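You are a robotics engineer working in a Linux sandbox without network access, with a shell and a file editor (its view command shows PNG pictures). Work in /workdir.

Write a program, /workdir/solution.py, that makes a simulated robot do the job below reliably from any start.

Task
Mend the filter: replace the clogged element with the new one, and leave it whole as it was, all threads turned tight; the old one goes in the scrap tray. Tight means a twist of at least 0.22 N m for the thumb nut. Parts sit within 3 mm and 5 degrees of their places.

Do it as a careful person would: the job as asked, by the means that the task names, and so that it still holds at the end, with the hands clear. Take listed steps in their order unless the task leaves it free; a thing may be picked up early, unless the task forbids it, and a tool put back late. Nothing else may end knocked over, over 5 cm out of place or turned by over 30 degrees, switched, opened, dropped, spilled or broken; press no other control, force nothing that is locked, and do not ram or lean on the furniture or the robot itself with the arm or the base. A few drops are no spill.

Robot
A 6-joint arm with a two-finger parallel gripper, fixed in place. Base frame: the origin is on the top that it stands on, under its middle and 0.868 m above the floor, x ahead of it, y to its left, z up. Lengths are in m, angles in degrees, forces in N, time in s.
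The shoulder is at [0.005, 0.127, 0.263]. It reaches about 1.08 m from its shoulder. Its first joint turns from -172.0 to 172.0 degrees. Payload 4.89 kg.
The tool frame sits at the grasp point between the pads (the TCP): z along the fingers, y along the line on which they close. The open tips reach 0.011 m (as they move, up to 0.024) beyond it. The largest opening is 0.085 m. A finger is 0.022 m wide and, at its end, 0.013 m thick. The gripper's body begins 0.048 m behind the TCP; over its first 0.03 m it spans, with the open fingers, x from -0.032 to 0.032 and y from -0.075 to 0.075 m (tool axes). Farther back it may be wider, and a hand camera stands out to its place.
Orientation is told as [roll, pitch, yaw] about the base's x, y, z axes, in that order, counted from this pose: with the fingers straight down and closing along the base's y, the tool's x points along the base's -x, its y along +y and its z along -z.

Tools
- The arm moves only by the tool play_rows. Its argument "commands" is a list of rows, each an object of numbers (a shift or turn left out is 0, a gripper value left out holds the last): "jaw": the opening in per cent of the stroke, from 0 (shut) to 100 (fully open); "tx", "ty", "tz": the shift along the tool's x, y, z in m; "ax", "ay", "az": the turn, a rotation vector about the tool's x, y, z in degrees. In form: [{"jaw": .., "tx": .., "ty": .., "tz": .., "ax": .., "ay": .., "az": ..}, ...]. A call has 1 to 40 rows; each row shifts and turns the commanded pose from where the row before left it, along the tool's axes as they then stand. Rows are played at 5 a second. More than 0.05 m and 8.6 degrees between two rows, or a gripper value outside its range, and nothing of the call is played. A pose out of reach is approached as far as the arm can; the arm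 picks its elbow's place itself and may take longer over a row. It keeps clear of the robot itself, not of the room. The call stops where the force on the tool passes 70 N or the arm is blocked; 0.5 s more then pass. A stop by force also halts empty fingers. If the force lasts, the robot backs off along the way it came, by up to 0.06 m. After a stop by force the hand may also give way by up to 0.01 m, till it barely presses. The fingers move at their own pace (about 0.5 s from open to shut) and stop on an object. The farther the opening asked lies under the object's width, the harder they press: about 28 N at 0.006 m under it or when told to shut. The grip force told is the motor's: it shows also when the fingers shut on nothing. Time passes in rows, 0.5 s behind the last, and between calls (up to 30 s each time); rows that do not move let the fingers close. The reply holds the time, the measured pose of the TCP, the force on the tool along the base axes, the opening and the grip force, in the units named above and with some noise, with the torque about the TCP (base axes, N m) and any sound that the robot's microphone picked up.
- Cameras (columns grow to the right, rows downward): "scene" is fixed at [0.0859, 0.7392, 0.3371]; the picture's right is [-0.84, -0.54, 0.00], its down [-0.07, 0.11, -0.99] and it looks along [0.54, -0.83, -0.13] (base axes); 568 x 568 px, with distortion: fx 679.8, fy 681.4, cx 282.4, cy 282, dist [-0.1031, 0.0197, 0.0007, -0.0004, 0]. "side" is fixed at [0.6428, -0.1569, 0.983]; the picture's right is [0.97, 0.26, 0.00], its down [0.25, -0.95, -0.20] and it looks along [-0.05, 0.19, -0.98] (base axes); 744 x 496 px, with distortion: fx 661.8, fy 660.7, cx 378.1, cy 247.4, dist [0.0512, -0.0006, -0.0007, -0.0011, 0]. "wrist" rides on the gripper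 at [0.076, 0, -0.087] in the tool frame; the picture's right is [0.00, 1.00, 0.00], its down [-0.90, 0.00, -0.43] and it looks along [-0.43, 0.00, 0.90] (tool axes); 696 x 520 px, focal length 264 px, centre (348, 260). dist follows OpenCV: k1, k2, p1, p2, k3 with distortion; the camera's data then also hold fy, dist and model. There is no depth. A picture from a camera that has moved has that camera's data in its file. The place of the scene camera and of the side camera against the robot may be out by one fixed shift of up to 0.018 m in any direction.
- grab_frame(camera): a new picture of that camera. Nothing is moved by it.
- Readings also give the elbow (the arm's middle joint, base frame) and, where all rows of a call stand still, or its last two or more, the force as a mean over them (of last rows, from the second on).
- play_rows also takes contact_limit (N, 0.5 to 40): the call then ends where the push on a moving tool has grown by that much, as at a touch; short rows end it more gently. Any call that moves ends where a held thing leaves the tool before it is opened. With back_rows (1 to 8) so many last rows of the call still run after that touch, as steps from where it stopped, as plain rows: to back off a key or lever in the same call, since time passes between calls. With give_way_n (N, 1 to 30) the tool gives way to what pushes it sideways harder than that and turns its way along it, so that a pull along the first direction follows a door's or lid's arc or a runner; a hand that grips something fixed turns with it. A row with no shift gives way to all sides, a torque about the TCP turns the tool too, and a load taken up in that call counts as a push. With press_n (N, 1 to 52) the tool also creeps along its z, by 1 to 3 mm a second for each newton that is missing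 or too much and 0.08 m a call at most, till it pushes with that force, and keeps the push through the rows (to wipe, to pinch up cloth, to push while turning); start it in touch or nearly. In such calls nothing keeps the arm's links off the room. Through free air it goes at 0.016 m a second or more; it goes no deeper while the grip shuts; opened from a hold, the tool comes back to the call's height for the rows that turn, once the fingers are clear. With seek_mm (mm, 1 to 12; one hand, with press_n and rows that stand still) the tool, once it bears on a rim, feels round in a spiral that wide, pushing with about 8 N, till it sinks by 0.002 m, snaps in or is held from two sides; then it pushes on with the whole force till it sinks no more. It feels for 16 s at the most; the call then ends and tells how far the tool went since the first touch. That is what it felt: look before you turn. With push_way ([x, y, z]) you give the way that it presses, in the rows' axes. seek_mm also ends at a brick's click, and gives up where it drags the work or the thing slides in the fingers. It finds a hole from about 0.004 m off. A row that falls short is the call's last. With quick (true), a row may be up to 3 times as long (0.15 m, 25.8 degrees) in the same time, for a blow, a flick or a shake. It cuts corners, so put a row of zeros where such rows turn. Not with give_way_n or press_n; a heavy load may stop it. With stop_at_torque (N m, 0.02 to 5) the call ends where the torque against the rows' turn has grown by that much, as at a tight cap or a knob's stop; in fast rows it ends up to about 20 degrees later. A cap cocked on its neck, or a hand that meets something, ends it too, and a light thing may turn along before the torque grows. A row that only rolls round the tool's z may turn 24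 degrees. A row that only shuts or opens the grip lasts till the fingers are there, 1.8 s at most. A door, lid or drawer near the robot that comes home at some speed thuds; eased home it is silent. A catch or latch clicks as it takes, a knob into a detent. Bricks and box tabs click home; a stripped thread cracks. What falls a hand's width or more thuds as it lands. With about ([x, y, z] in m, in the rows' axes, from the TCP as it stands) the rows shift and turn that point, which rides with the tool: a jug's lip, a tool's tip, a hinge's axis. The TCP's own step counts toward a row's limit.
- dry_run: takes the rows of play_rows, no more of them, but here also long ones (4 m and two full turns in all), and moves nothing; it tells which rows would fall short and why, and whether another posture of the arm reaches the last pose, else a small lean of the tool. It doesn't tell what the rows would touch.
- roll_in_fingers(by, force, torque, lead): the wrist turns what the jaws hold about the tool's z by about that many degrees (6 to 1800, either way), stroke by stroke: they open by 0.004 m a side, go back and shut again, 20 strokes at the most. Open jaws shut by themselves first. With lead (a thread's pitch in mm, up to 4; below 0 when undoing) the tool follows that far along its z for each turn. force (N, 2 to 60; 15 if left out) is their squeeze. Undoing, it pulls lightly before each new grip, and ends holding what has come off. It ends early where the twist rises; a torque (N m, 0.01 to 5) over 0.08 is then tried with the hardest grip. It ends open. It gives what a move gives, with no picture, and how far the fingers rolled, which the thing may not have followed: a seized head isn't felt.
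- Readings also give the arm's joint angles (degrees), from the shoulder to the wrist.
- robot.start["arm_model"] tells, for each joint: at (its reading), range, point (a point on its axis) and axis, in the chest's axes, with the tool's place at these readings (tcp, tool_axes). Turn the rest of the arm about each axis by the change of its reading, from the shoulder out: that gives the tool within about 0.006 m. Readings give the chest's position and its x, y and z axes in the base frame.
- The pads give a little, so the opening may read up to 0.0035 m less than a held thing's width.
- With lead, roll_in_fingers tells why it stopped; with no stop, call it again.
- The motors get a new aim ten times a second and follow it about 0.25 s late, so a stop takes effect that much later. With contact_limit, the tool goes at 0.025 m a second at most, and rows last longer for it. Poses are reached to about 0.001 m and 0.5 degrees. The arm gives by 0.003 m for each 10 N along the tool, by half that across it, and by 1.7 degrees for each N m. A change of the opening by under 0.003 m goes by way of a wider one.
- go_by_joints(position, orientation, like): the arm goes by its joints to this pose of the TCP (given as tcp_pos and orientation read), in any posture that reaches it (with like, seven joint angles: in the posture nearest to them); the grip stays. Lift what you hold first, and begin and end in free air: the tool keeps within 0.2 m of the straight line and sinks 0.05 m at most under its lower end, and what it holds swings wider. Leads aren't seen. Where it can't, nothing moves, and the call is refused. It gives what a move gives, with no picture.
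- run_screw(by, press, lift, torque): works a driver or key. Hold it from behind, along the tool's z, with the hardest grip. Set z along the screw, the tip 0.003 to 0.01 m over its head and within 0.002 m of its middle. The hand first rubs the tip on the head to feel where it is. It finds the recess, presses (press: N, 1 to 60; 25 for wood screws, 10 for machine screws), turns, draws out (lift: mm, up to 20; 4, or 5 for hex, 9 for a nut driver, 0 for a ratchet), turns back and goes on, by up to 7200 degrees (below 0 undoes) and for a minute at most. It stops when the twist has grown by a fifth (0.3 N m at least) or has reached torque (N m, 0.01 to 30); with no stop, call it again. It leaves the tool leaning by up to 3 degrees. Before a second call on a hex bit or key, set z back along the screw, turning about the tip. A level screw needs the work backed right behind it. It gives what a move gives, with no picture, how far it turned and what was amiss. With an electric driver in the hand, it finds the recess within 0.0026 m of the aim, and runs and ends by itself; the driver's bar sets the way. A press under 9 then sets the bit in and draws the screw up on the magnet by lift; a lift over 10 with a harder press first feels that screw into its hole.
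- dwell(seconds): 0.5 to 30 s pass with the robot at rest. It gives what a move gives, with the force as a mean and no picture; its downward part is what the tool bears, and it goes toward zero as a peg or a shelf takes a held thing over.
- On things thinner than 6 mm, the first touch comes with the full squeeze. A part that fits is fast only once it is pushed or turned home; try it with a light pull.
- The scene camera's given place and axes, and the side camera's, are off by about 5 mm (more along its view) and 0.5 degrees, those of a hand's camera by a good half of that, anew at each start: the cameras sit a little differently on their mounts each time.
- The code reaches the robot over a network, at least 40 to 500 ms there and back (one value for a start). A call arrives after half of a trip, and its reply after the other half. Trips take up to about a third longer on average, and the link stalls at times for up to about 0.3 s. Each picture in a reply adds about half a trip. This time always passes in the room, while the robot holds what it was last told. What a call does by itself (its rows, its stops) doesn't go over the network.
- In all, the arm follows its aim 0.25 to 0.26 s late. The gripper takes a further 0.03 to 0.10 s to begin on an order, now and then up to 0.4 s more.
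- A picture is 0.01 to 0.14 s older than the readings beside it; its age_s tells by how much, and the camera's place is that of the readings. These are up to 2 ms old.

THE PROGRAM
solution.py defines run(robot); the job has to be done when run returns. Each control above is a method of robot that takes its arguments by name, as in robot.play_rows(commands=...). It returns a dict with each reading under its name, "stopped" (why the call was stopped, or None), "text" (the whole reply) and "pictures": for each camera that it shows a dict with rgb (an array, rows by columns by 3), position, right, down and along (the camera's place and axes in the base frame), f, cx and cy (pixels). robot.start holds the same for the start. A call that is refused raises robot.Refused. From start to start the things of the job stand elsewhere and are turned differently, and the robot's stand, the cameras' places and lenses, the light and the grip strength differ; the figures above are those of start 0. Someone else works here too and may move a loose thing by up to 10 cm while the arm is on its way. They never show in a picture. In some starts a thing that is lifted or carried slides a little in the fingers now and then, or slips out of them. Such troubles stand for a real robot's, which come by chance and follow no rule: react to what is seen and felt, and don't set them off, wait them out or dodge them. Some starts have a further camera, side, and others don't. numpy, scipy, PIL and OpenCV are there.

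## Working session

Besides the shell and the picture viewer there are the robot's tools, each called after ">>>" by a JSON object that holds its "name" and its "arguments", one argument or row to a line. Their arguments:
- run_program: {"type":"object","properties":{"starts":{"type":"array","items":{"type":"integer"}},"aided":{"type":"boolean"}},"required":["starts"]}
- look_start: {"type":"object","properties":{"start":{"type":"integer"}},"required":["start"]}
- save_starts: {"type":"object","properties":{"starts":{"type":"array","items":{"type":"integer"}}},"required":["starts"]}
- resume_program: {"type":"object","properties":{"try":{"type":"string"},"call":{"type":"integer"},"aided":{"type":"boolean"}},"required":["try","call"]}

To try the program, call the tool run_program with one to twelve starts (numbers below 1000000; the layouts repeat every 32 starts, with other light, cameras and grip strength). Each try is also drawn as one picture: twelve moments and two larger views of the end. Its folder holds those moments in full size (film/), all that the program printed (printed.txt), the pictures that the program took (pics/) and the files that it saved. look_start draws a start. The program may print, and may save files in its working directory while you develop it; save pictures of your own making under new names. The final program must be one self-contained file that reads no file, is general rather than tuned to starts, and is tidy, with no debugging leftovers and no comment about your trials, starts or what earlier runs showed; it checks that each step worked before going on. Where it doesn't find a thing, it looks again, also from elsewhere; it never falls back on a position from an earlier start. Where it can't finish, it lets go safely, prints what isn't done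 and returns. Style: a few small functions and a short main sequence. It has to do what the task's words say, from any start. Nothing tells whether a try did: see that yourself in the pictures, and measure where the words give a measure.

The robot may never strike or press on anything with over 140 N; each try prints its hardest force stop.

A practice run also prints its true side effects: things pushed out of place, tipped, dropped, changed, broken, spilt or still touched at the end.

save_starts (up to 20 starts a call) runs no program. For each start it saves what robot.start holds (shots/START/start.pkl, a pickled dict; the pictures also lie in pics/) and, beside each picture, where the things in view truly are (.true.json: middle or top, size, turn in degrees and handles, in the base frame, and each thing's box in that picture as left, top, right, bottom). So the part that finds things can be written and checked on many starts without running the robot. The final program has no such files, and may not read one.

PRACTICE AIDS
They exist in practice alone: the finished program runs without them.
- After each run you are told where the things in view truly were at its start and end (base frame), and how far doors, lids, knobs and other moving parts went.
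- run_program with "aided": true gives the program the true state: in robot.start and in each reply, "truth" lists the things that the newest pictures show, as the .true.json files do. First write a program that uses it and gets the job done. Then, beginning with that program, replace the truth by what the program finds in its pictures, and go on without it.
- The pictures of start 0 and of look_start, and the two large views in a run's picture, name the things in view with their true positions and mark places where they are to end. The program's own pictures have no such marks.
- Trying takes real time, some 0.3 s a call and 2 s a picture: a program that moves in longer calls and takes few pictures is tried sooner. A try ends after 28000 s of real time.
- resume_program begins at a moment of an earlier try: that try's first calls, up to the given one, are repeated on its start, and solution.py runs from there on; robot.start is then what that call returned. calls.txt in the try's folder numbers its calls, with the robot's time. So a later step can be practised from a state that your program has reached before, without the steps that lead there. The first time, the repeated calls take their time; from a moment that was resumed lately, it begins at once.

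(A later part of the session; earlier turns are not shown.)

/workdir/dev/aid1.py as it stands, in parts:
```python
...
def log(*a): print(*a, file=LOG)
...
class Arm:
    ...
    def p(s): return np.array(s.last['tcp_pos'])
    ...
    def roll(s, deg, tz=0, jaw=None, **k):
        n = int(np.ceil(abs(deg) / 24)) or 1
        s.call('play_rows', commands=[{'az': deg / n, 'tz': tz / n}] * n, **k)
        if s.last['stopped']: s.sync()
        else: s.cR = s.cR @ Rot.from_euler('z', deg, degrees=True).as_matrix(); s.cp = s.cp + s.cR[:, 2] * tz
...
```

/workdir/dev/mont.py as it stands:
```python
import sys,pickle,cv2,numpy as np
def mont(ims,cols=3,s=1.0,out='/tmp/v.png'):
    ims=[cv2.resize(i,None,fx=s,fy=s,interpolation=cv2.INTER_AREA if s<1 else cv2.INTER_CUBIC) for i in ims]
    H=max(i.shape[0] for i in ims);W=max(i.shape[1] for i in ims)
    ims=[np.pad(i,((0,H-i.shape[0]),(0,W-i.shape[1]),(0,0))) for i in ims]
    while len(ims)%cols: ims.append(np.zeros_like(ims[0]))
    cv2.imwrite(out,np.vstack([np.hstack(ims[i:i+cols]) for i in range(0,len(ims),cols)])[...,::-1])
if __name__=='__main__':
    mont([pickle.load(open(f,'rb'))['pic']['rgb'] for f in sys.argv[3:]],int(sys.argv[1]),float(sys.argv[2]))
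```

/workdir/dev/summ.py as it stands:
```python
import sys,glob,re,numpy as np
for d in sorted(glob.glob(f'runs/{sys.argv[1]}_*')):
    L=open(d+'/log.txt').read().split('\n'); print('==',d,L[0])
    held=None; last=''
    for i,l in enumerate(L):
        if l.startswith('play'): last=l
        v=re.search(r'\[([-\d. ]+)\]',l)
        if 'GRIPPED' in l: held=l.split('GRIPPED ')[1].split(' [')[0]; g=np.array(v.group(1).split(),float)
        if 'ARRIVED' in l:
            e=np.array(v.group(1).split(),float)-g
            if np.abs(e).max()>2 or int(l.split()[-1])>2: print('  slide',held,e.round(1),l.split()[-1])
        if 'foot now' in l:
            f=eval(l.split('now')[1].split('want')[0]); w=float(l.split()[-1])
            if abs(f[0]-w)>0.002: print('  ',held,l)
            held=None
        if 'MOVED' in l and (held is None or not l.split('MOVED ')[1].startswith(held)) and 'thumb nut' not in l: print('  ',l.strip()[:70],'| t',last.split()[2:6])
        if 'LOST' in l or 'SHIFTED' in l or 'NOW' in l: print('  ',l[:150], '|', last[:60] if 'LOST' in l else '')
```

View /tmp/v.png

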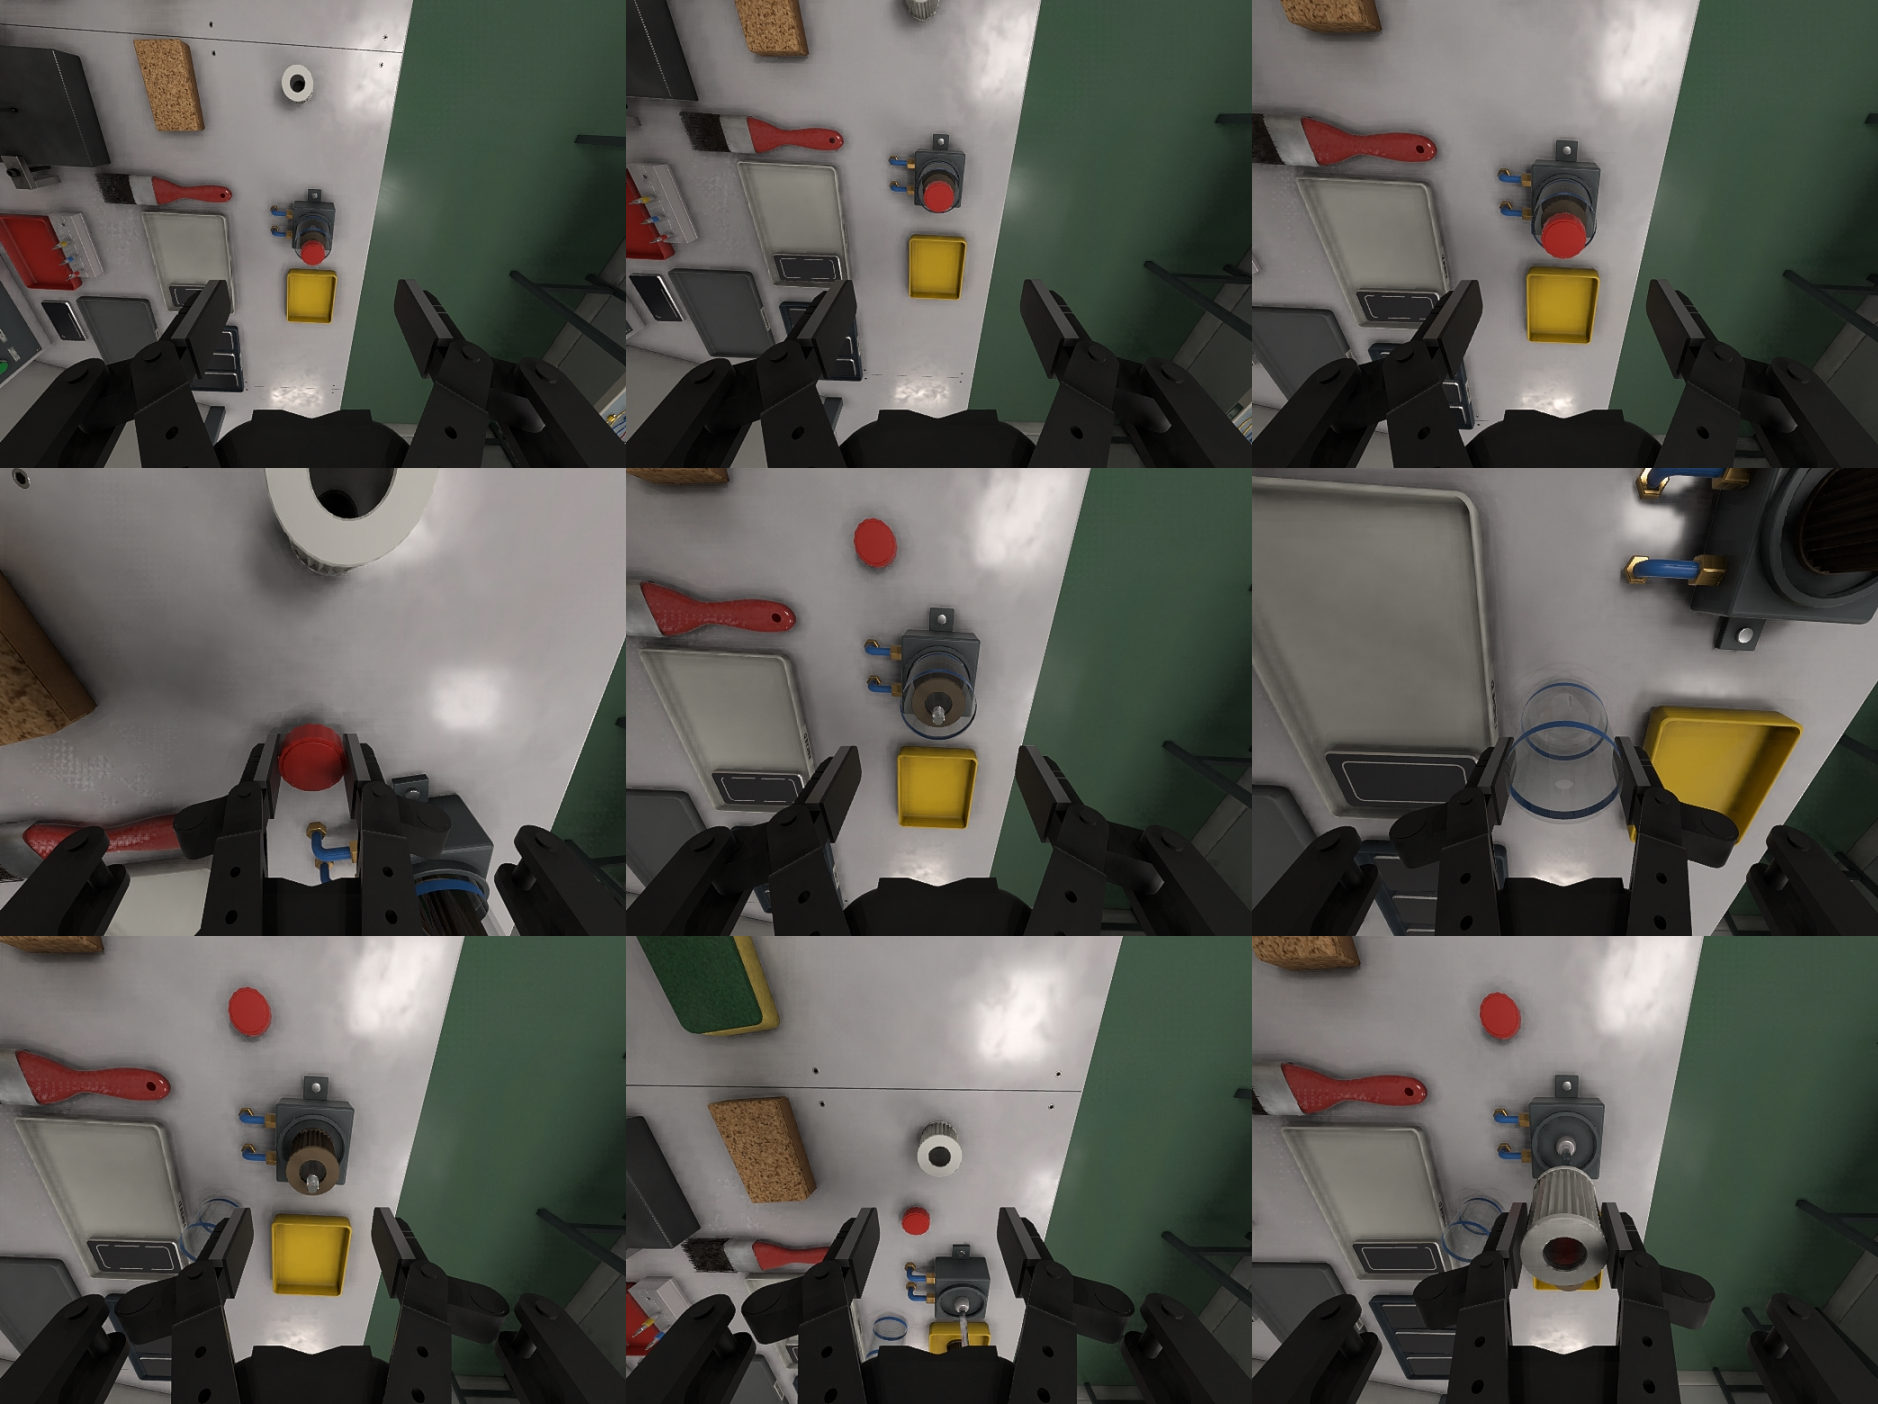

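```bash
cd /workdir; cat > dev/crop.py <<'E'
import sys,pickle,cv2,numpy as np,glob
sys.path.insert(0,'dev'); from mont import mont
def crop(f,name,m=0.25,S=300):
    d=pickle.load(open(f,'rb'))
    t=[t for t in d['truth'] if t['name']==name and 'box' in t]
    if not t: return None
    t=t[0]; l,u,r,b=t['box']; s=int(max(r-l,b-u)*(0.5+m)); x,y=(l+r)//2+200,(u+b)//2+200
    im=np.pad(d['pic']['rgb'],((200,200),(200,200),(0,0)))[y-s:y+s,x-s:x+s]
    return cv2.resize(im,(S,S),interpolation=cv2.INTER_CUBIC)
if __name__=='__main__':
    ims=[]
    for s,n in ((54,'thumb nut'),(62,'filter bowl'),(43,'clogged element')):
        for f in sorted(glob.glob(f'runs/010_start{s}/s*lost.pkl'))[-2:]:
            ims.append(crop(f,n))
    for s in (34,35,39,45,48,49):
        ims.append(crop(sorted(glob.glob(f'runs/010_start{s}/s*near_element.pkl'))[-1],'element'))
    for s in (34,35,39,45,48,49):
        ims.append(crop(sorted(glob.glob(f'runs/010_start{s}/s*near_bowl.pkl'))[-1],'filter bowl'))
    for s in (34,35,39,45,48,49):
        ims.append(crop(sorted(glob.glob(f'runs/010_start{s}/s*near_element.pkl'))[0],'clogged element'))
    for s in (34,35,39,45,48,49):
        ims.append(crop(sorted(glob.glob(f'runs/010_start{s}/s*cal.pkl'))[1],'thumb nut'))
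    mont([i if i is not None else np.zeros((300,300,3),np.uint8) for i in ims],6)
E
python dev/crop.py; python dev/summ.py 010 | grep -v foot | cut -c1-250
```

```text
== runs/010_start34 CAMS ['scene', 'wrist', 'side']
   MOVED element [0.65, 0.035, 0.067] yaw -119.0 tilt 0 in tool mm [-4.8  | t ['191.1', '[0.6452,', '0.0366,', '0.0983]']
   LOST filter bowl stopped in row 7: the held thing left the tool; the commanded pose is now the measured one | play  7 204.9 [0.7585, -0.0743, 0.1581] [0.0, -0.3, -6.1] F 
   MOVED filter bowl [0.65, 0.036, 0.073] yaw -174.0 tilt 0 in tool mm [  | t ['234.1', '[0.6514,', '0.0343,', '0.1145]']
== runs/010_start35 CAMS ['scene', 'wrist', 'side']
   MOVED element [0.467, 0.002, 0.027] yaw -129.0 tilt 0 in tool mm [ 2.6 | t ['157.2', '[0.4694,', '0.0004,', '0.0497]']
      SHIFTED thumb nut [-0.058 -0.015  0.   ] | 
== runs/010_start39 CAMS ['scene', 'wrist', 'side']
== runs/010_start43 CAMS ['scene', 'wrist', 'side']
   LOST clogged element stopped in row 7: the held thing left the tool; the commanded pose is now the measured one | play  7 133.0 [0.6292, 0.0104, 0.1791] [0.2, 0.0, 1.4] F [-0
   LOST stopped in row 7: the held thing left the tool; the commanded pose is now the measured one | play  2 136.6 [0.6305, 0.0096, 0.2198] [0.2, -0.1, 1.4] F [-
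== runs/010_start45 CAMS ['scene', 'wrist', 'side']
   LOST thumb nut stopped in row 3: the held thing left the tool; the commanded pose is now the measured one | play  6 101.9 [0.9092, 0.0762, 0.1297] [0.0, 0.0, -9.1] F [-
   LOST stopped in row 3: the held thing left the tool; the commanded pose is now the measured one | play  3 105.9 [0.91, 0.0752, 0.22] [0.1, -0.3, -9.2] F [-1.0
== runs/010_start47 CAMS ['scene', 'wrist', 'side']
   LOST stopped in row 3: the arm was blocked; the commanded pose is now the measured one | play  3 4.7 [0.4996, 0.0365, 0.3277] [-0.1, -0.2, 4.8] F [-1
== runs/010_start48 CAMS ['scene', 'wrist', 'side']
  slide element [0.  2.4 0.7] 1
   MOVED element [0.8, 0.015, 0.067] yaw -108.0 tilt 0 in tool mm [ 5.7   | t ['165.2', '[0.7993,', '0.0147,', '0.0901]']
  slide thumb nut [ 0.1  0.3 -0.2] 3
== runs/010_start49 CAMS ['scene', 'wrist', 'side']
   MOVED element [0.8, 0.015, 0.067] yaw 162.0 tilt 0 in tool mm [-1.9 -2 | t ['172.6', '[0.7978,', '0.0173,', '0.0994]']
  slide filter bowl [-0.8 -2.2  0.8] 0
   MOVED filter bowl [0.799, 0.015, 0.073] yaw 1.0 tilt 0 in tool mm [ 1. | t ['193.8', '[0.8006,', '0.0149,', '0.103]']
  slide thumb nut [0.2 0.6 2.4] 2
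== runs/010_start50 CAMS ['scene', 'wrist', 'side']
   LOST filter bowl stopped in row 5: the held thing left the tool; the commanded pose is now the measured one | play  5 114.1 [0.7991, 0.0143, 0.1896] [0.3, 0.2, 1.2] F [1.
== runs/010_start52 CAMS ['scene', 'wrist', 'side']
   MOVED filter bowl [0.414, -0.434, 0.073] yaw 135.0 tilt 0 in tool mm [ | t ['201.6', '[0.4121,', '-0.4355,', '0.1162]']
== runs/010_start54 CAMS ['scene', 'wrist', 'side']
   MOVED element [0.8, 0.015, 0.067] yaw -9.0 tilt 0 in tool mm [ 8.7  0. | t ['182.3', '[0.7997,', '0.0144,', '0.0997]']
   MOVED filter bowl [0.691, 0.122, 0.033] yaw 1.0 tilt 0 in tool mm [ 0. | t ['193.0', '[0.6916,', '0.1213,', '0.0595]']
   MOVED filter bowl [0.8, 0.015, 0.073] yaw -1.0 tilt 0 in tool mm [-1.7 | t ['205.4', '[0.7982,', '0.016,', '0.1154]']
   LOST thumb nut stopped in row 6: the held thing left the tool; the commanded pose is now the measured one | play  6 220.9 [0.7973, 0.0145, 0.1562] [-0.1, -0.2, 28.9] F 
   LOST stopped in row 6: the held thing left the tool; the commanded pose is now the measured one | play  2 225.3 [0.8003, 0.0151, 0.2205] [-0.2, -0.3, 28.9] F 
== runs/010_start62 CAMS ['scene', 'wrist', 'side']
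   LOST thumb nut stopped in row 6: the held thing left the tool; the commanded pose is now the measured one | play  6 108.1 [0.0745, 0.5891, 0.158] [0.4, -0.3, 82.8] F [-
   LOST filter bowl stopped in row 7: the held thing left the tool; the commanded pose is now the measured one | play  7 210.2 [0.1248, 0.8108, 0.1895] [-0.2, 0.0, 85.5] F [
   LOST stopped in row 7: the held thing left the tool; the commanded pose is now the measured one | play  1 214.7 [0.124, 0.8102, 0.2199] [-0.2, -0.2, 85.6] F [Traceback (most recent call last):
  File "/workdir/dev/crop.py", line 16, in <module>
    ims.append(crop(sorted(glob.glob(f'runs/010_start{s}/s*near_element.pkl'))[-1],'element'))
                    ~~~~~~~~~~~~~~~~~~~~~~~~~~~~~~~~~~~~~~~~~~~~~~~~~~~~~~~~~~^^^^
IndexError: list index out of range
```

View /tmp/v.png

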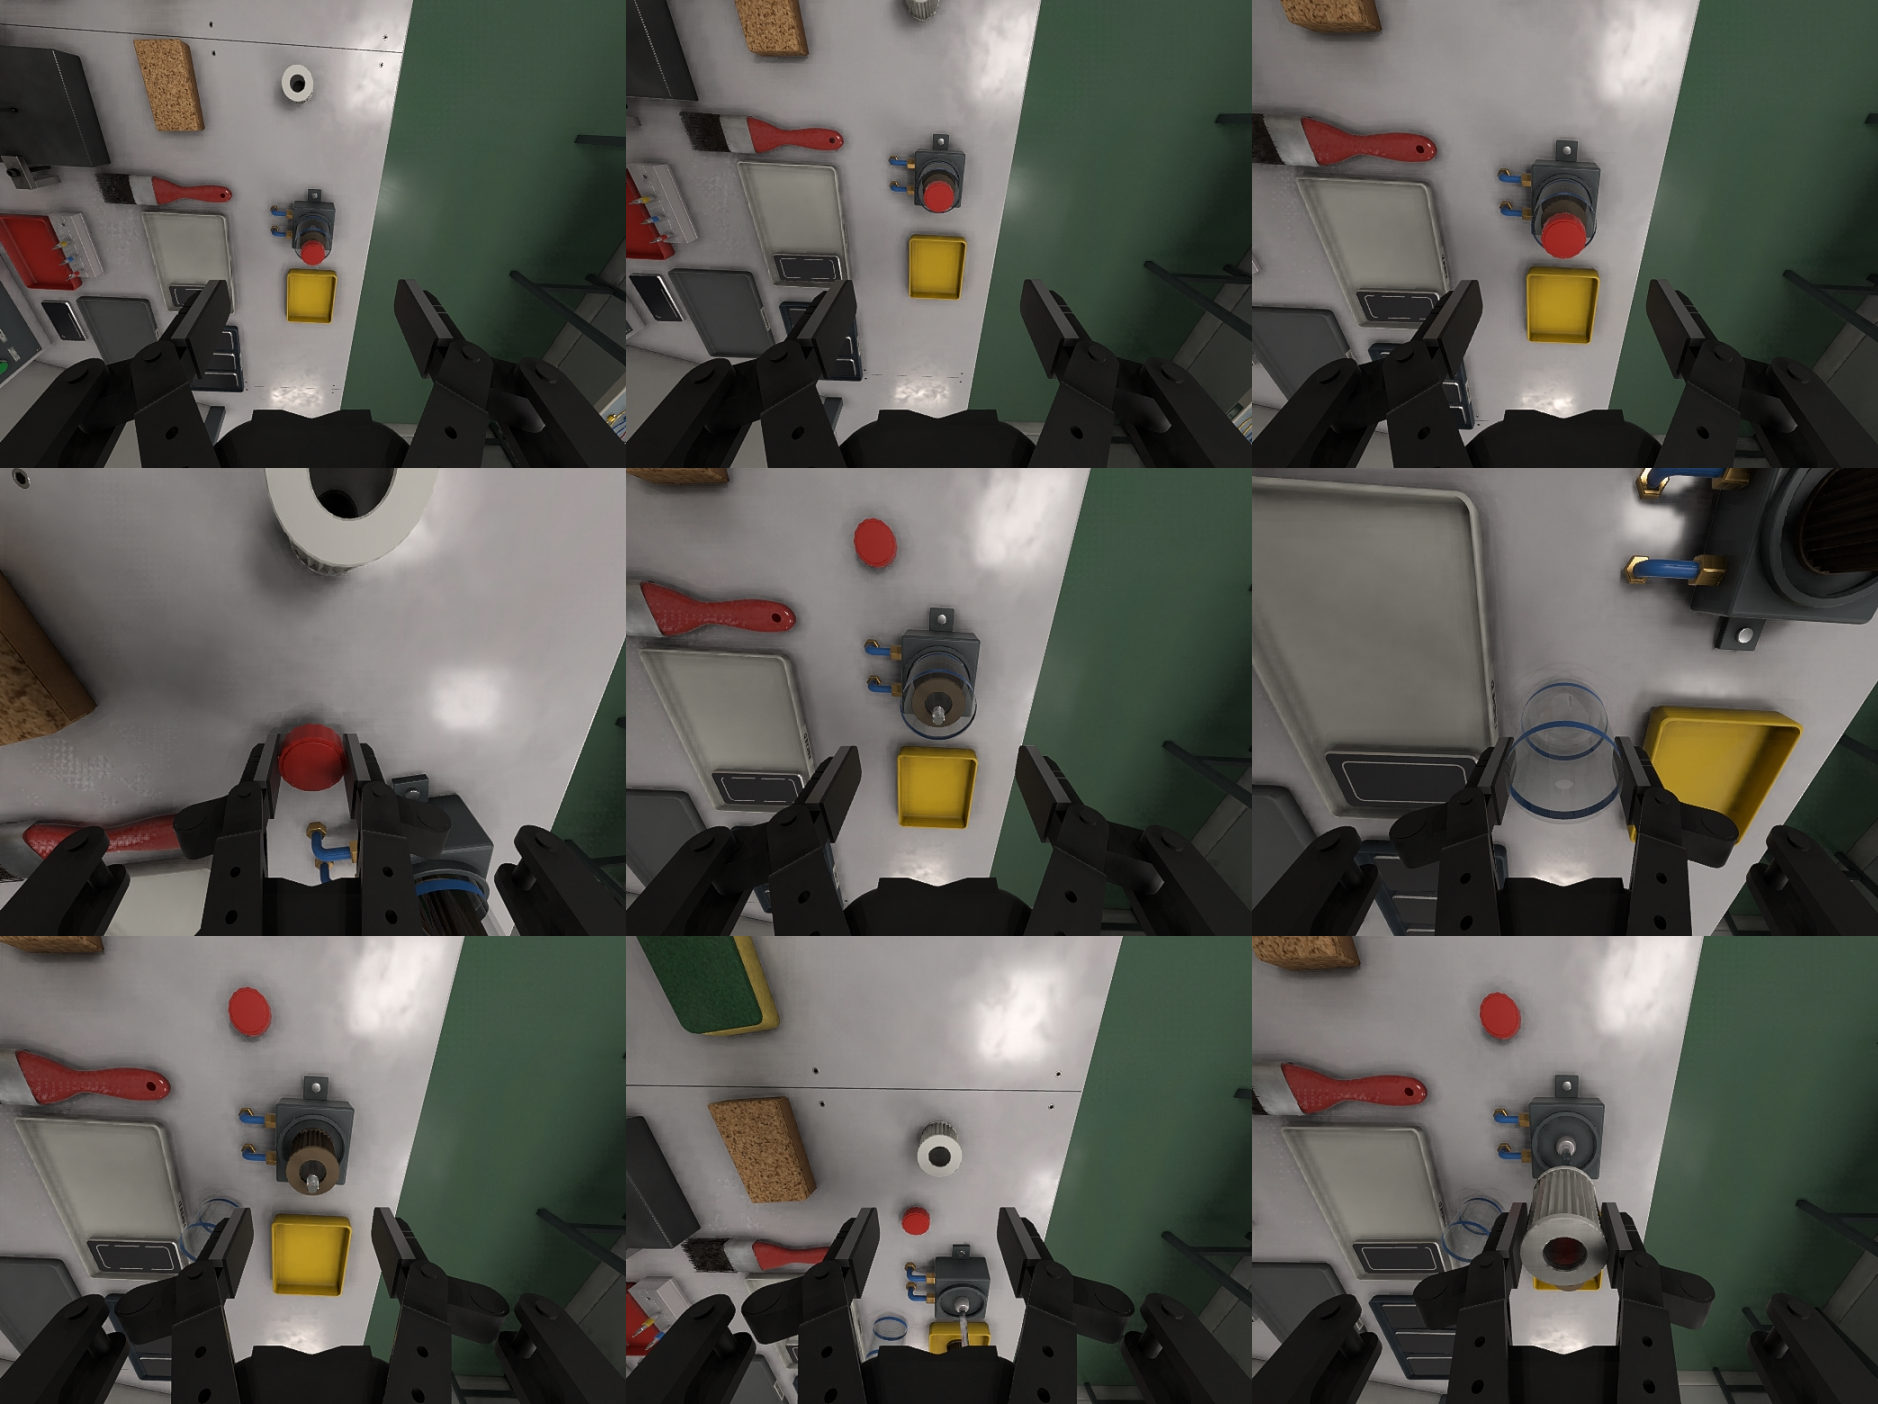

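```bash
cd /workdir; python - <<'E'
import sys; sys.path.insert(0,'dev')
from crop import *
ims=[]
for s,n in ((54,'thumb nut'),(62,'filter bowl')):
    for f in sorted(glob.glob(f'runs/010_start{s}/s*lost.pkl'))[-2:]: ims.append(crop(f,n))
ims.append(crop(sorted(glob.glob(f'runs/010_start43/s*lost.pkl'))[-1],'clogged element'))
for s in (34,35,39,48,49): ims.append(crop(sorted(glob.glob(f'runs/010_start{s}/s*near_element.pkl'))[-1],'element'))
for s in (34,35,39,48,49): ims.append(crop(sorted(glob.glob(f'runs/010_start{s}/s*near_bowl.pkl'))[-1],'filter bowl'))
mont([i if i is not None else np.zeros((300,300,3),np.uint8) for i in ims],5)
E
```

```text
(no output)
```

View /tmp/v.png

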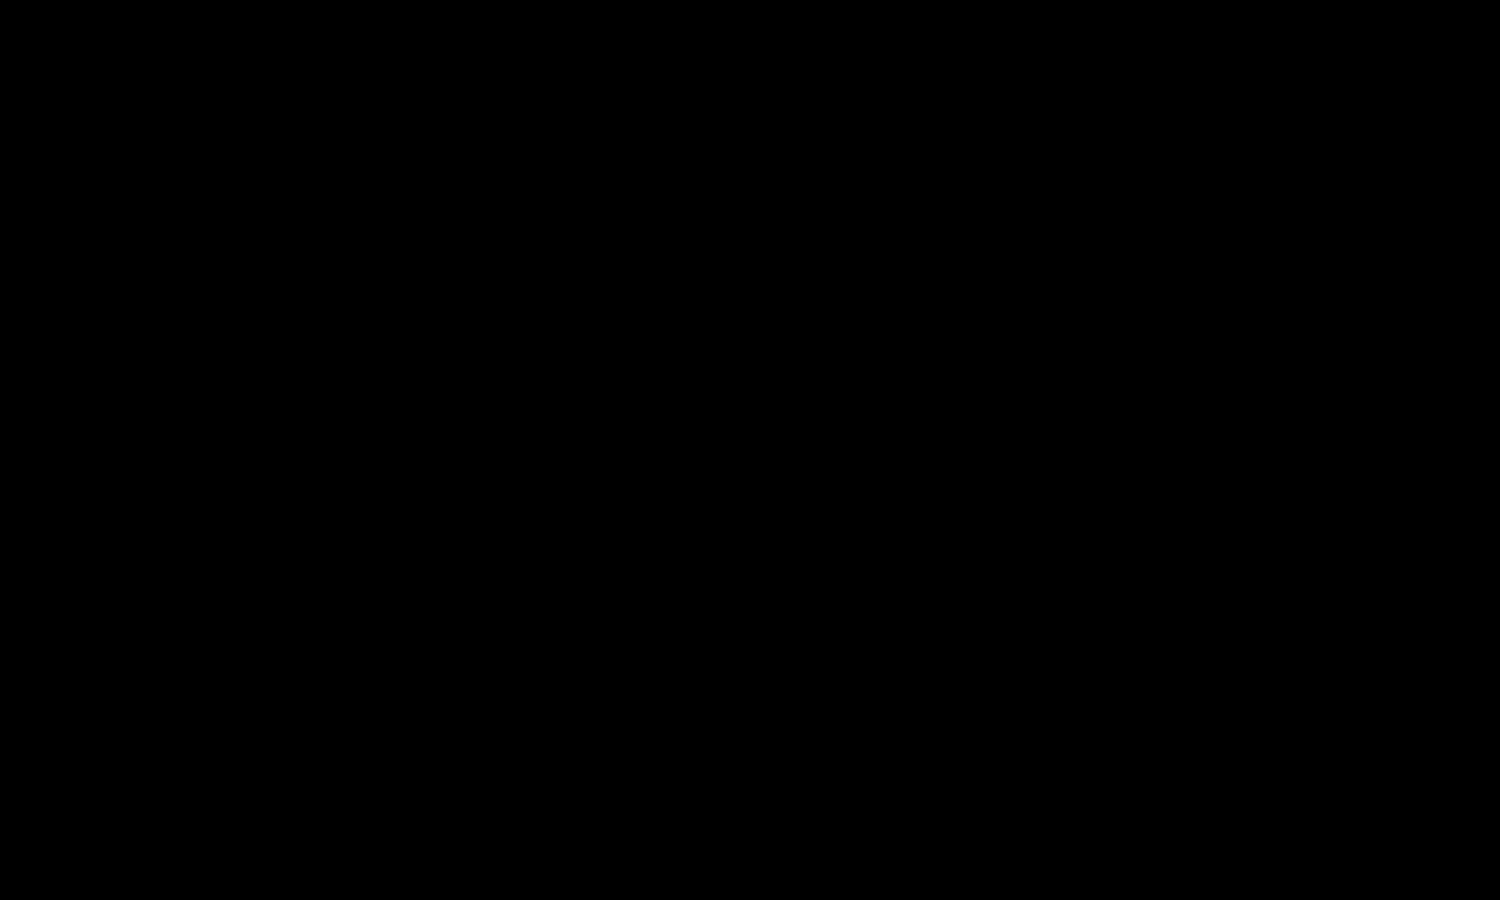

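```bash
cd /workdir; cat > dev/crop.py <<'E'
import sys,pickle,cv2,numpy as np,glob
sys.path.insert(0,'dev'); from mont import mont
def crop(f,name,half=0.055,S=300):
    d=pickle.load(open(f,'rb')); p=d['pic']
    t=[t for t in d['truth'] if t['name']==name and 'centre' in t]
    if not t: return np.zeros((S,S,3),np.uint8)
    q=np.array([p['right'],p['down'],p['along']])@(np.array(t[0]['centre'])-p['position'])
    x,y=int(p['cx']+p['f']*q[0]/q[2])+300,int(p['cy']+p['f']*q[1]/q[2])+300; s=int(p['f']*half/q[2])
    im=np.pad(p['rgb'],((300,300),(300,300),(0,0)))[y-s:y+s,x-s:x+s]
    return cv2.resize(im,(S,S),interpolation=cv2.INTER_CUBIC)
E
python - <<'E'
import sys; sys.path.insert(0,'dev')
from crop import *
ims=[]
for s,n,h in ((54,'thumb nut',.03),(62,'filter bowl',.06)):
    for f in sorted(glob.glob(f'runs/010_start{s}/s*lost.pkl'))[-2:]: ims.append(crop(f,n,h))
ims.append(crop(sorted(glob.glob(f'runs/010_start43/s*lost.pkl'))[-1],'clogged element'))
for s in (34,35,39,48,49): ims.append(crop(sorted(glob.glob(f'runs/010_start{s}/s*near_element.pkl'))[-1],'element'))
for s in (34,35,39,48,49): ims.append(crop(sorted(glob.glob(f'runs/010_start{s}/s*near_bowl.pkl'))[-1],'filter bowl'))
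mont(ims,5)
E
```

```text
(no output)
```

View /tmp/v.png

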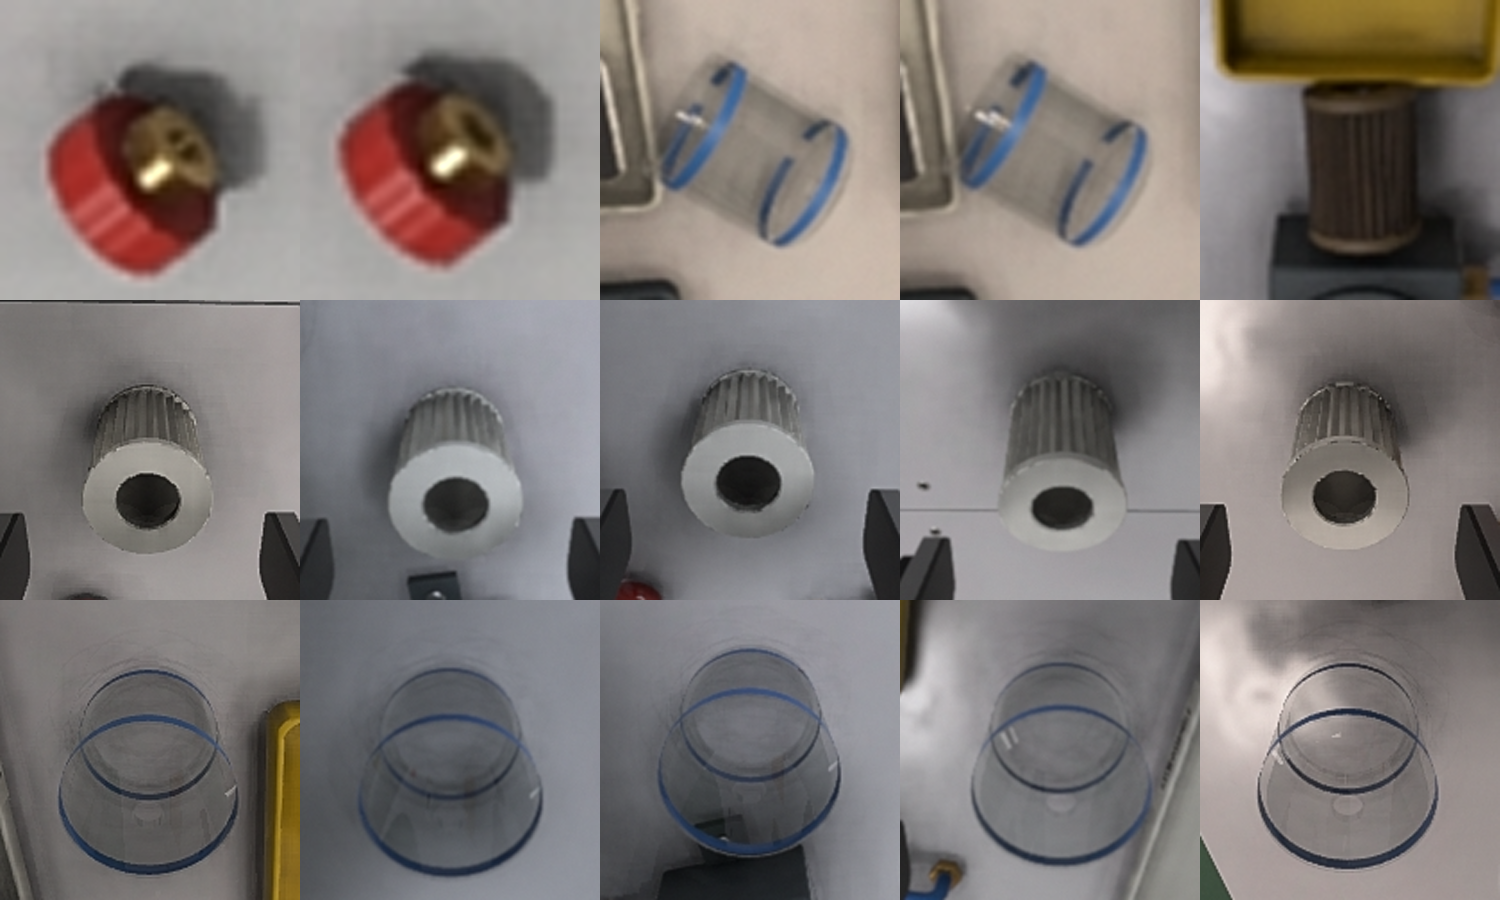

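```bash
cd /workdir; mkdir -p src; cat > src/a_head.py <<'E'
"""Mend the filter: nut off, bowl off, swap the element, bowl on, nut on and tight."""
from collections import namedtuple

import cv2
import numpy as np
from scipy.spatial.transform import Rotation

UP = np.array([0., 0., 1.])
RANDOM = np.random.default_rng(0)

# Every part is a cylinder. Its pose is six numbers: its middle and the way to its top.
# seat: height of its middle on the filter; hold: height of the TCP over its middle.
Part = namedtuple('Part', 'name radius height seat hold colour')
NUT = Part('thumb nut', .0168, .021, .1165, .0165, 'red')
BOWL = Part('bowl', .0272, .066, .073, .024, 'blue')
OLD = Part('clogged element', .0203, .054, .067, .022, 'brown')
NEW = Part('new element', .0203, .054, .067, .022, 'pleats')


def unit(v):
    return v / (np.linalg.norm(v, axis=-1, keepdims=True) + 1e-9)


def at(place, z):
    return np.array([place[0], place[1], z])


def upright(place, z):
    return np.r_[at(place, z), UP]


def half_height(part, poses):
    """How far a part reaches below its middle."""
    up = np.minimum(np.abs(poses[..., 5]), 1)
    return up * part.height / 2 + np.sqrt(1 - up ** 2) * part.radius


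def circle(n):
    turn = np.arange(n) * 2 * np.pi / n
    return np.stack([np.cos(turn), np.sin(turn)], 1)

E
cat > src/b_see.py <<'E'

# ---------------------------------------------------------------- seeing

def colour_maps(rgb):
    """How much each pixel looks like each material, judged against the grey of the room."""
    rgb = cv2.GaussianBlur(rgb.astype(np.float32), (0, 0), .6)
    level = rgb.mean(2)
    grey = (np.ptp(rgb, axis=2) < .3 * level) & (level > np.percentile(level, 60))
    r, g, b = np.moveaxis(rgb / np.median(rgb[grey], axis=0) + .04, 2, 0)
    light = np.log((r + g + b) / 3)
    warm, tint = (r - b) / (r + b), np.ptp([r, g, b], axis=0) / (r + g + b)
    red = np.clip((r - g - np.abs(g - b)) / (r + g) / .4, 0, 1)
    pale = np.clip(2 - tint / .05, 0, 1) * np.clip(3 + light / .4, 0, 1)
    grain = np.abs(light - cv2.GaussianBlur(light, (0, 0), 1.5))
    maps = dict(light=light, red=red, pale=pale, blue=np.clip(-warm, 0, .4),
                yellow=np.clip((g - b) / (g + b) / .25, 0, 1) * (r > g),
                brown=np.clip(2 - np.abs(warm - .23) / .09, 0, 1) * np.clip(-light / .2, 0, 1) * (1 - red),
                pleats=cv2.erode(pale, np.ones((3, 3))) * np.clip(grain / .04 - .5, 0, 1))
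    return {name: m.astype(np.float32) for name, m in maps.items()}


class View:
    """A picture, and the camera that took it."""

    def __init__(self, picture, shift=0):
        self.eye = np.array(picture['position']) + shift
        self.axes = np.array([picture[k] for k in ('right', 'down', 'along')])
        self.focal = np.array([picture['f'], picture.get('fy', picture['f'])])
        self.centre = np.array([picture['cx'], picture['cy']])
        rgb = picture['rgb']
        if picture.get('dist'):
            lens = np.diag([*self.focal, 1.])
            lens[:2, 2] = self.centre
            rgb = cv2.undistort(rgb, lens, np.array(picture['dist'], float))
        self.maps = colour_maps(rgb)
        self.blurred = {}

    def project(self, points):
        q = (points - self.eye) @ self.axes.T
        return (q[..., :2] / np.maximum(q[..., 2:], .01) * self.focal + self.centre).astype(np.float32)

    def read(self, name, pixels, blur=0):
        if (name, blur) not in self.blurred:
            self.blurred[name, blur] = cv2.GaussianBlur(self.maps[name], (0, 0), blur + .01)
        return cv2.remap(self.blurred[name, blur], np.ascontiguousarray(pixels, np.float32), None, cv2.INTER_LINEAR)

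    def places_of(self, name, heights):
        """Points at these heights behind pixels drawn by how much they show of a colour."""
        weight = self.maps[name].astype(float) ** 2 + 1e-9
        row, column = np.unravel_index(RANDOM.choice(weight.size, len(heights), p=weight.ravel() / weight.sum()), weight.shape)
        rays = np.c_[(np.c_[column, row] - self.centre) / self.focal, np.ones(len(row))] @ self.axes
        return self.eye + rays * ((heights - self.eye[2]) / np.minimum(rays[:, 2], -.01))[:, None]


class Outline:
    """The outline in a view of a disc or a cylinder on a part's axis, for many poses at once."""

    def __init__(self, view, poses, blur, radius, *heights):
        ways = circle(12 if blur > 1 else 28)
        middle, axis = poses[:, None, :3], poses[:, None, 3:]
        side = unit(np.cross(axis, view.eye - middle + 1e-6))
        rim = radius * (ways[:, :1] * side + ways[:, 1:] * np.cross(axis, side))
        corners = view.project(np.concatenate([middle + h * axis + rim for h in heights], 1))
        self.middle = corners.mean(1, keepdims=True)
        if len(heights) > 1:
            corners = np.take_along_axis(corners, (corners @ ways.T.astype(np.float32)).argmax(1)[..., None], 1)
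        edges = np.roll(corners, -1, 1) - corners
        self.points = np.concatenate([corners + t * edges for t in (.17, .5, .83)], 1)
        edges = np.tile(edges, (1, 3, 1))
        length = np.linalg.norm(edges, axis=2) + 1e-6
        normal = edges[..., ::-1] * np.float32([1, -1]) / length[..., None]
        self.out = normal * np.sign((normal * (self.points - self.middle)).sum(2, keepdims=True))
        self.weight, self.view, self.blur = length / length.sum(1, keepdims=True), view, blur

    def mean(self, values):
        return (values * self.weight).sum(1)

    def beside(self, name, steps):
        return self.view.read(name, self.points + steps * (1 + self.blur) * self.out, self.blur)

    def step(self, name):
        return self.beside(name, -1) - self.beside(name, 1)

    def ridge(self, name, steps):
        return self.beside(name, 0) - np.maximum(self.beside(name, -steps), self.beside(name, steps))

    def within(self, name, *shares):
        return np.mean([self.mean(self.view.read(name, self.middle + s * (self.points - self.middle))) for s in shares], 0)


def likeness(part, view, poses, blur):
    """From 0 to about 1: how well the part at each of these poses explains the picture."""
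    def outline(radius, *heights):
        return Outline(view, poses, blur, radius, *heights)

    facing = (unit(view.eye - poses[:, :3]) * poses[:, 3:]).sum(1)
    top = part.height / 2
    if part is NUT:
        knob, collar = outline(part.radius, top - .0135, top), outline(.007, -top, -top + .003)
        brass = np.where(facing < .35, collar.within('yellow', .7), collar.within('red', .7))
        return knob.mean(knob.step('red')) * (.3 + .5 * knob.within('red', .8) + .4 * brass)
    if part is BOWL:
        bands = [outline(part.radius, h) for h in BANDS]
        return np.sqrt(np.prod([np.maximum(b.mean(np.tanh(b.ridge('blue', 3 / (1 + blur / 2)) * (1 + blur) / .12)), 1e-3) for b in bands], 0))
    end = np.sign(facing)[:, None, None] * top
    body, cap, hole = outline(part.radius, -top, top), outline(part.radius, end), outline(.01, end)
    dark = np.minimum(np.abs(facing) * 2, 1) * hole.mean(np.tanh(-hole.step('light') / .3))
    if part is OLD:
        return body.mean(body.step('brown')) * body.within('brown', .5, .8) * (1 + .3 * dark)
    edges = sum(o.mean(np.tanh(np.abs(o.step('light')) / .1)) for o in (body, cap)) / 2
    return (.6 * edges + .4 * dark) * body.within('pale', .7, .9)

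BANDS = [-.025, .029]


def refine(part, views, poses, spread, free=(1, 1, 1, 1, 1, 1)):
    """Improve the best of these poses by ever smaller random steps; gives a pose and its likeness."""
    def score(poses, size):
        return np.mean([likeness(part, v, poses, round(min(4, size * v.focal[0] / np.linalg.norm(v.eye - poses[0, :3]) / 2))) for v in views], 0)

    poses = np.atleast_2d(poses)
    for size in np.geomspace(spread, .0002, 16):
        poses = poses[np.argsort(-score(poses, size))[:max(3, int(size * 1e4))]]
        steps = RANDOM.normal(size=(len(poses), max(30, 300 // len(poses)), 6)) * free * size * np.repeat([.7, 30], 3)
        steps[:, 0] = 0
        tried = poses[:, None] + steps
        tried[..., 3:] = unit(tried[..., 3:])
        scores = score(tried.reshape(-1, 6), size).reshape(len(poses), -1)
        poses = tried[np.arange(len(poses)), scores.argmax(1)]
    return poses[scores.max(1).argmax()], scores.max()
E
cat > dev/lib.py <<'E'
import sys,glob,pickle,json,time,os,numpy as np,cv2
os.chdir('/workdir'); sys.path.insert(0,'dev')
from mont import mont
for f in sorted(glob.glob('src/[a-x]_*.py')): exec(compile(open(f).read(),f,'exec'),globals())
TN={'thumb nut':NUT,'filter bowl':BOWL,'clogged element':OLD,'element':NEW}
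def load(f):
    d=pickle.load(open(f,'rb')); d['T']={TN[t['name']]:t for t in d['truth'] or [] if t['name'] in TN}; return d
def draw(im,view,part,pose,col=(0,255,0),k=1,o=(0,0)):
    pose=np.atleast_2d(pose)
    rings={NUT:[(NUT.radius,.0105),(NUT.radius,-.003),(.007,-.0105)],BOWL:[(BOWL.radius,-.025),(BOWL.radius,.029),(.006,.033)]}.get(part,[(.0203,.027),(.0203,-.027),(.01,.027)])
    for r,h in rings:
        for p in Outline(view,pose,0,r,h).points[0][:28]: cv2.circle(im,tuple(np.round((p-o+.5)*k-.5).astype(int).tolist()),1,col,-1)
def crop(pic,view,part,pose,S=240,half=None,show=True):
    u=view.project(pose[:3]); s=max(8,int(view.focal[0]*(half or part.height*.5+part.radius*.9)/np.linalg.norm(view.eye-pose[:3])))
    x,y=int(np.clip(u[0],0,695)),int(np.clip(u[1],0,519)); im=np.pad(pic['rgb'],((300,300),(300,300),(0,0)))[y+300-s:y+300+s,x+300-s:x+300+s]
    im=cv2.resize(im,(S,S),interpolation=cv2.INTER_CUBIC)
    if show: draw(im,view,part,pose,k=S/2/s,o=np.array([x-s,y-s]))
    return im
E
cat > dev/t1.py <<'E'
exec(open('/workdir/dev/lib.py').read())
ims=[]
for s in (34,39,49,52):
  for pat,part,i in (('cal',NUT,1),('cal',BOWL,1),('near_bowl',BOWL,-1),('near_element',OLD,0),('near_element',NEW,-1),('held_element',NEW,-1)):
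    d=load(sorted(glob.glob(f'runs/010_start{s}/s*{pat}.pkl'))[i]); v=View(d['pic']); t=d['T'][part]; p0=np.r_[t['centre'],UP]
    t0=time.time(); p,sc=refine(part,[v],p0,.004,(1,1,1,0,0,0))
    print(s,pat,part.name,np.round((p-p0)[:3]*1000,1),round(sc,2),round(time.time()-t0,2)); ims.append(crop(d['pic'],v,part,p))
mont(ims,6)
E
python dev/t1.py
```

```text
34 cal thumb nut [-0.9 -3.1  4. ] 0.76 0.21
34 cal bowl [-1.2 -1.9  2.9] 0.02 0.11
34 near_bowl bowl [ 0.9 -1.4  2.3] 0.03 0.12
34 near_element clogged element [ 3.5 -1.3  1.6] 0.81 0.21
34 near_element new element [ 2.8 -1.3  1.7] 0.84 0.19
34 held_element new element [ 1.2 -0.1  2.4] 0.82 0.18
39 cal thumb nut [1.8 3.4 1.6] 0.72 0.16
39 cal bowl [ 1.2  3.  -1.9] 0.1 0.11
39 near_bowl bowl [-3.7  4.8  0.4] 0.03 0.12
39 near_element clogged element [-4.   1.3  1.4] 0.81 0.17
39 near_element new element [-2.8  1.5  0.2] 0.84 0.18
39 held_element new element [-3.2  2.5  2.4] 0.8 0.22
49 cal thumb nut [-0.4 -2.5  1.6] 0.63 0.19
49 cal bowl [-0.5 -3.8 -5.7] 0.08 0.14
49 near_bowl bowl [-0.7 -0.8  0.8] 0.03 0.15
49 near_element clogged element [ 2.8 -1.8 -0.6] 0.8 0.24
49 near_element new element [ 1.4 -1.8  2.5] 0.75 0.22
49 held_element new element [ 3.9 -1.5  0.1] 0.78 0.21
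52 cal thumb nut [4.8 1.6 1.9] 0.7 0.2
52 cal bowl [ 4.5  1.1 -2.2] 0.12 0.12
52 near_bowl bowl [-2.   5.7  0.5] 0.03 0.15
52 near_element clogged element [ 0.4  4.9 -1. ] 0.79 0.25
52 near_element new element [ 3.5 -1.9  0.4] 0.92 0.25
52 held_element new element [ 3.7 -0.3 -0.1] 0.9 0.23
```

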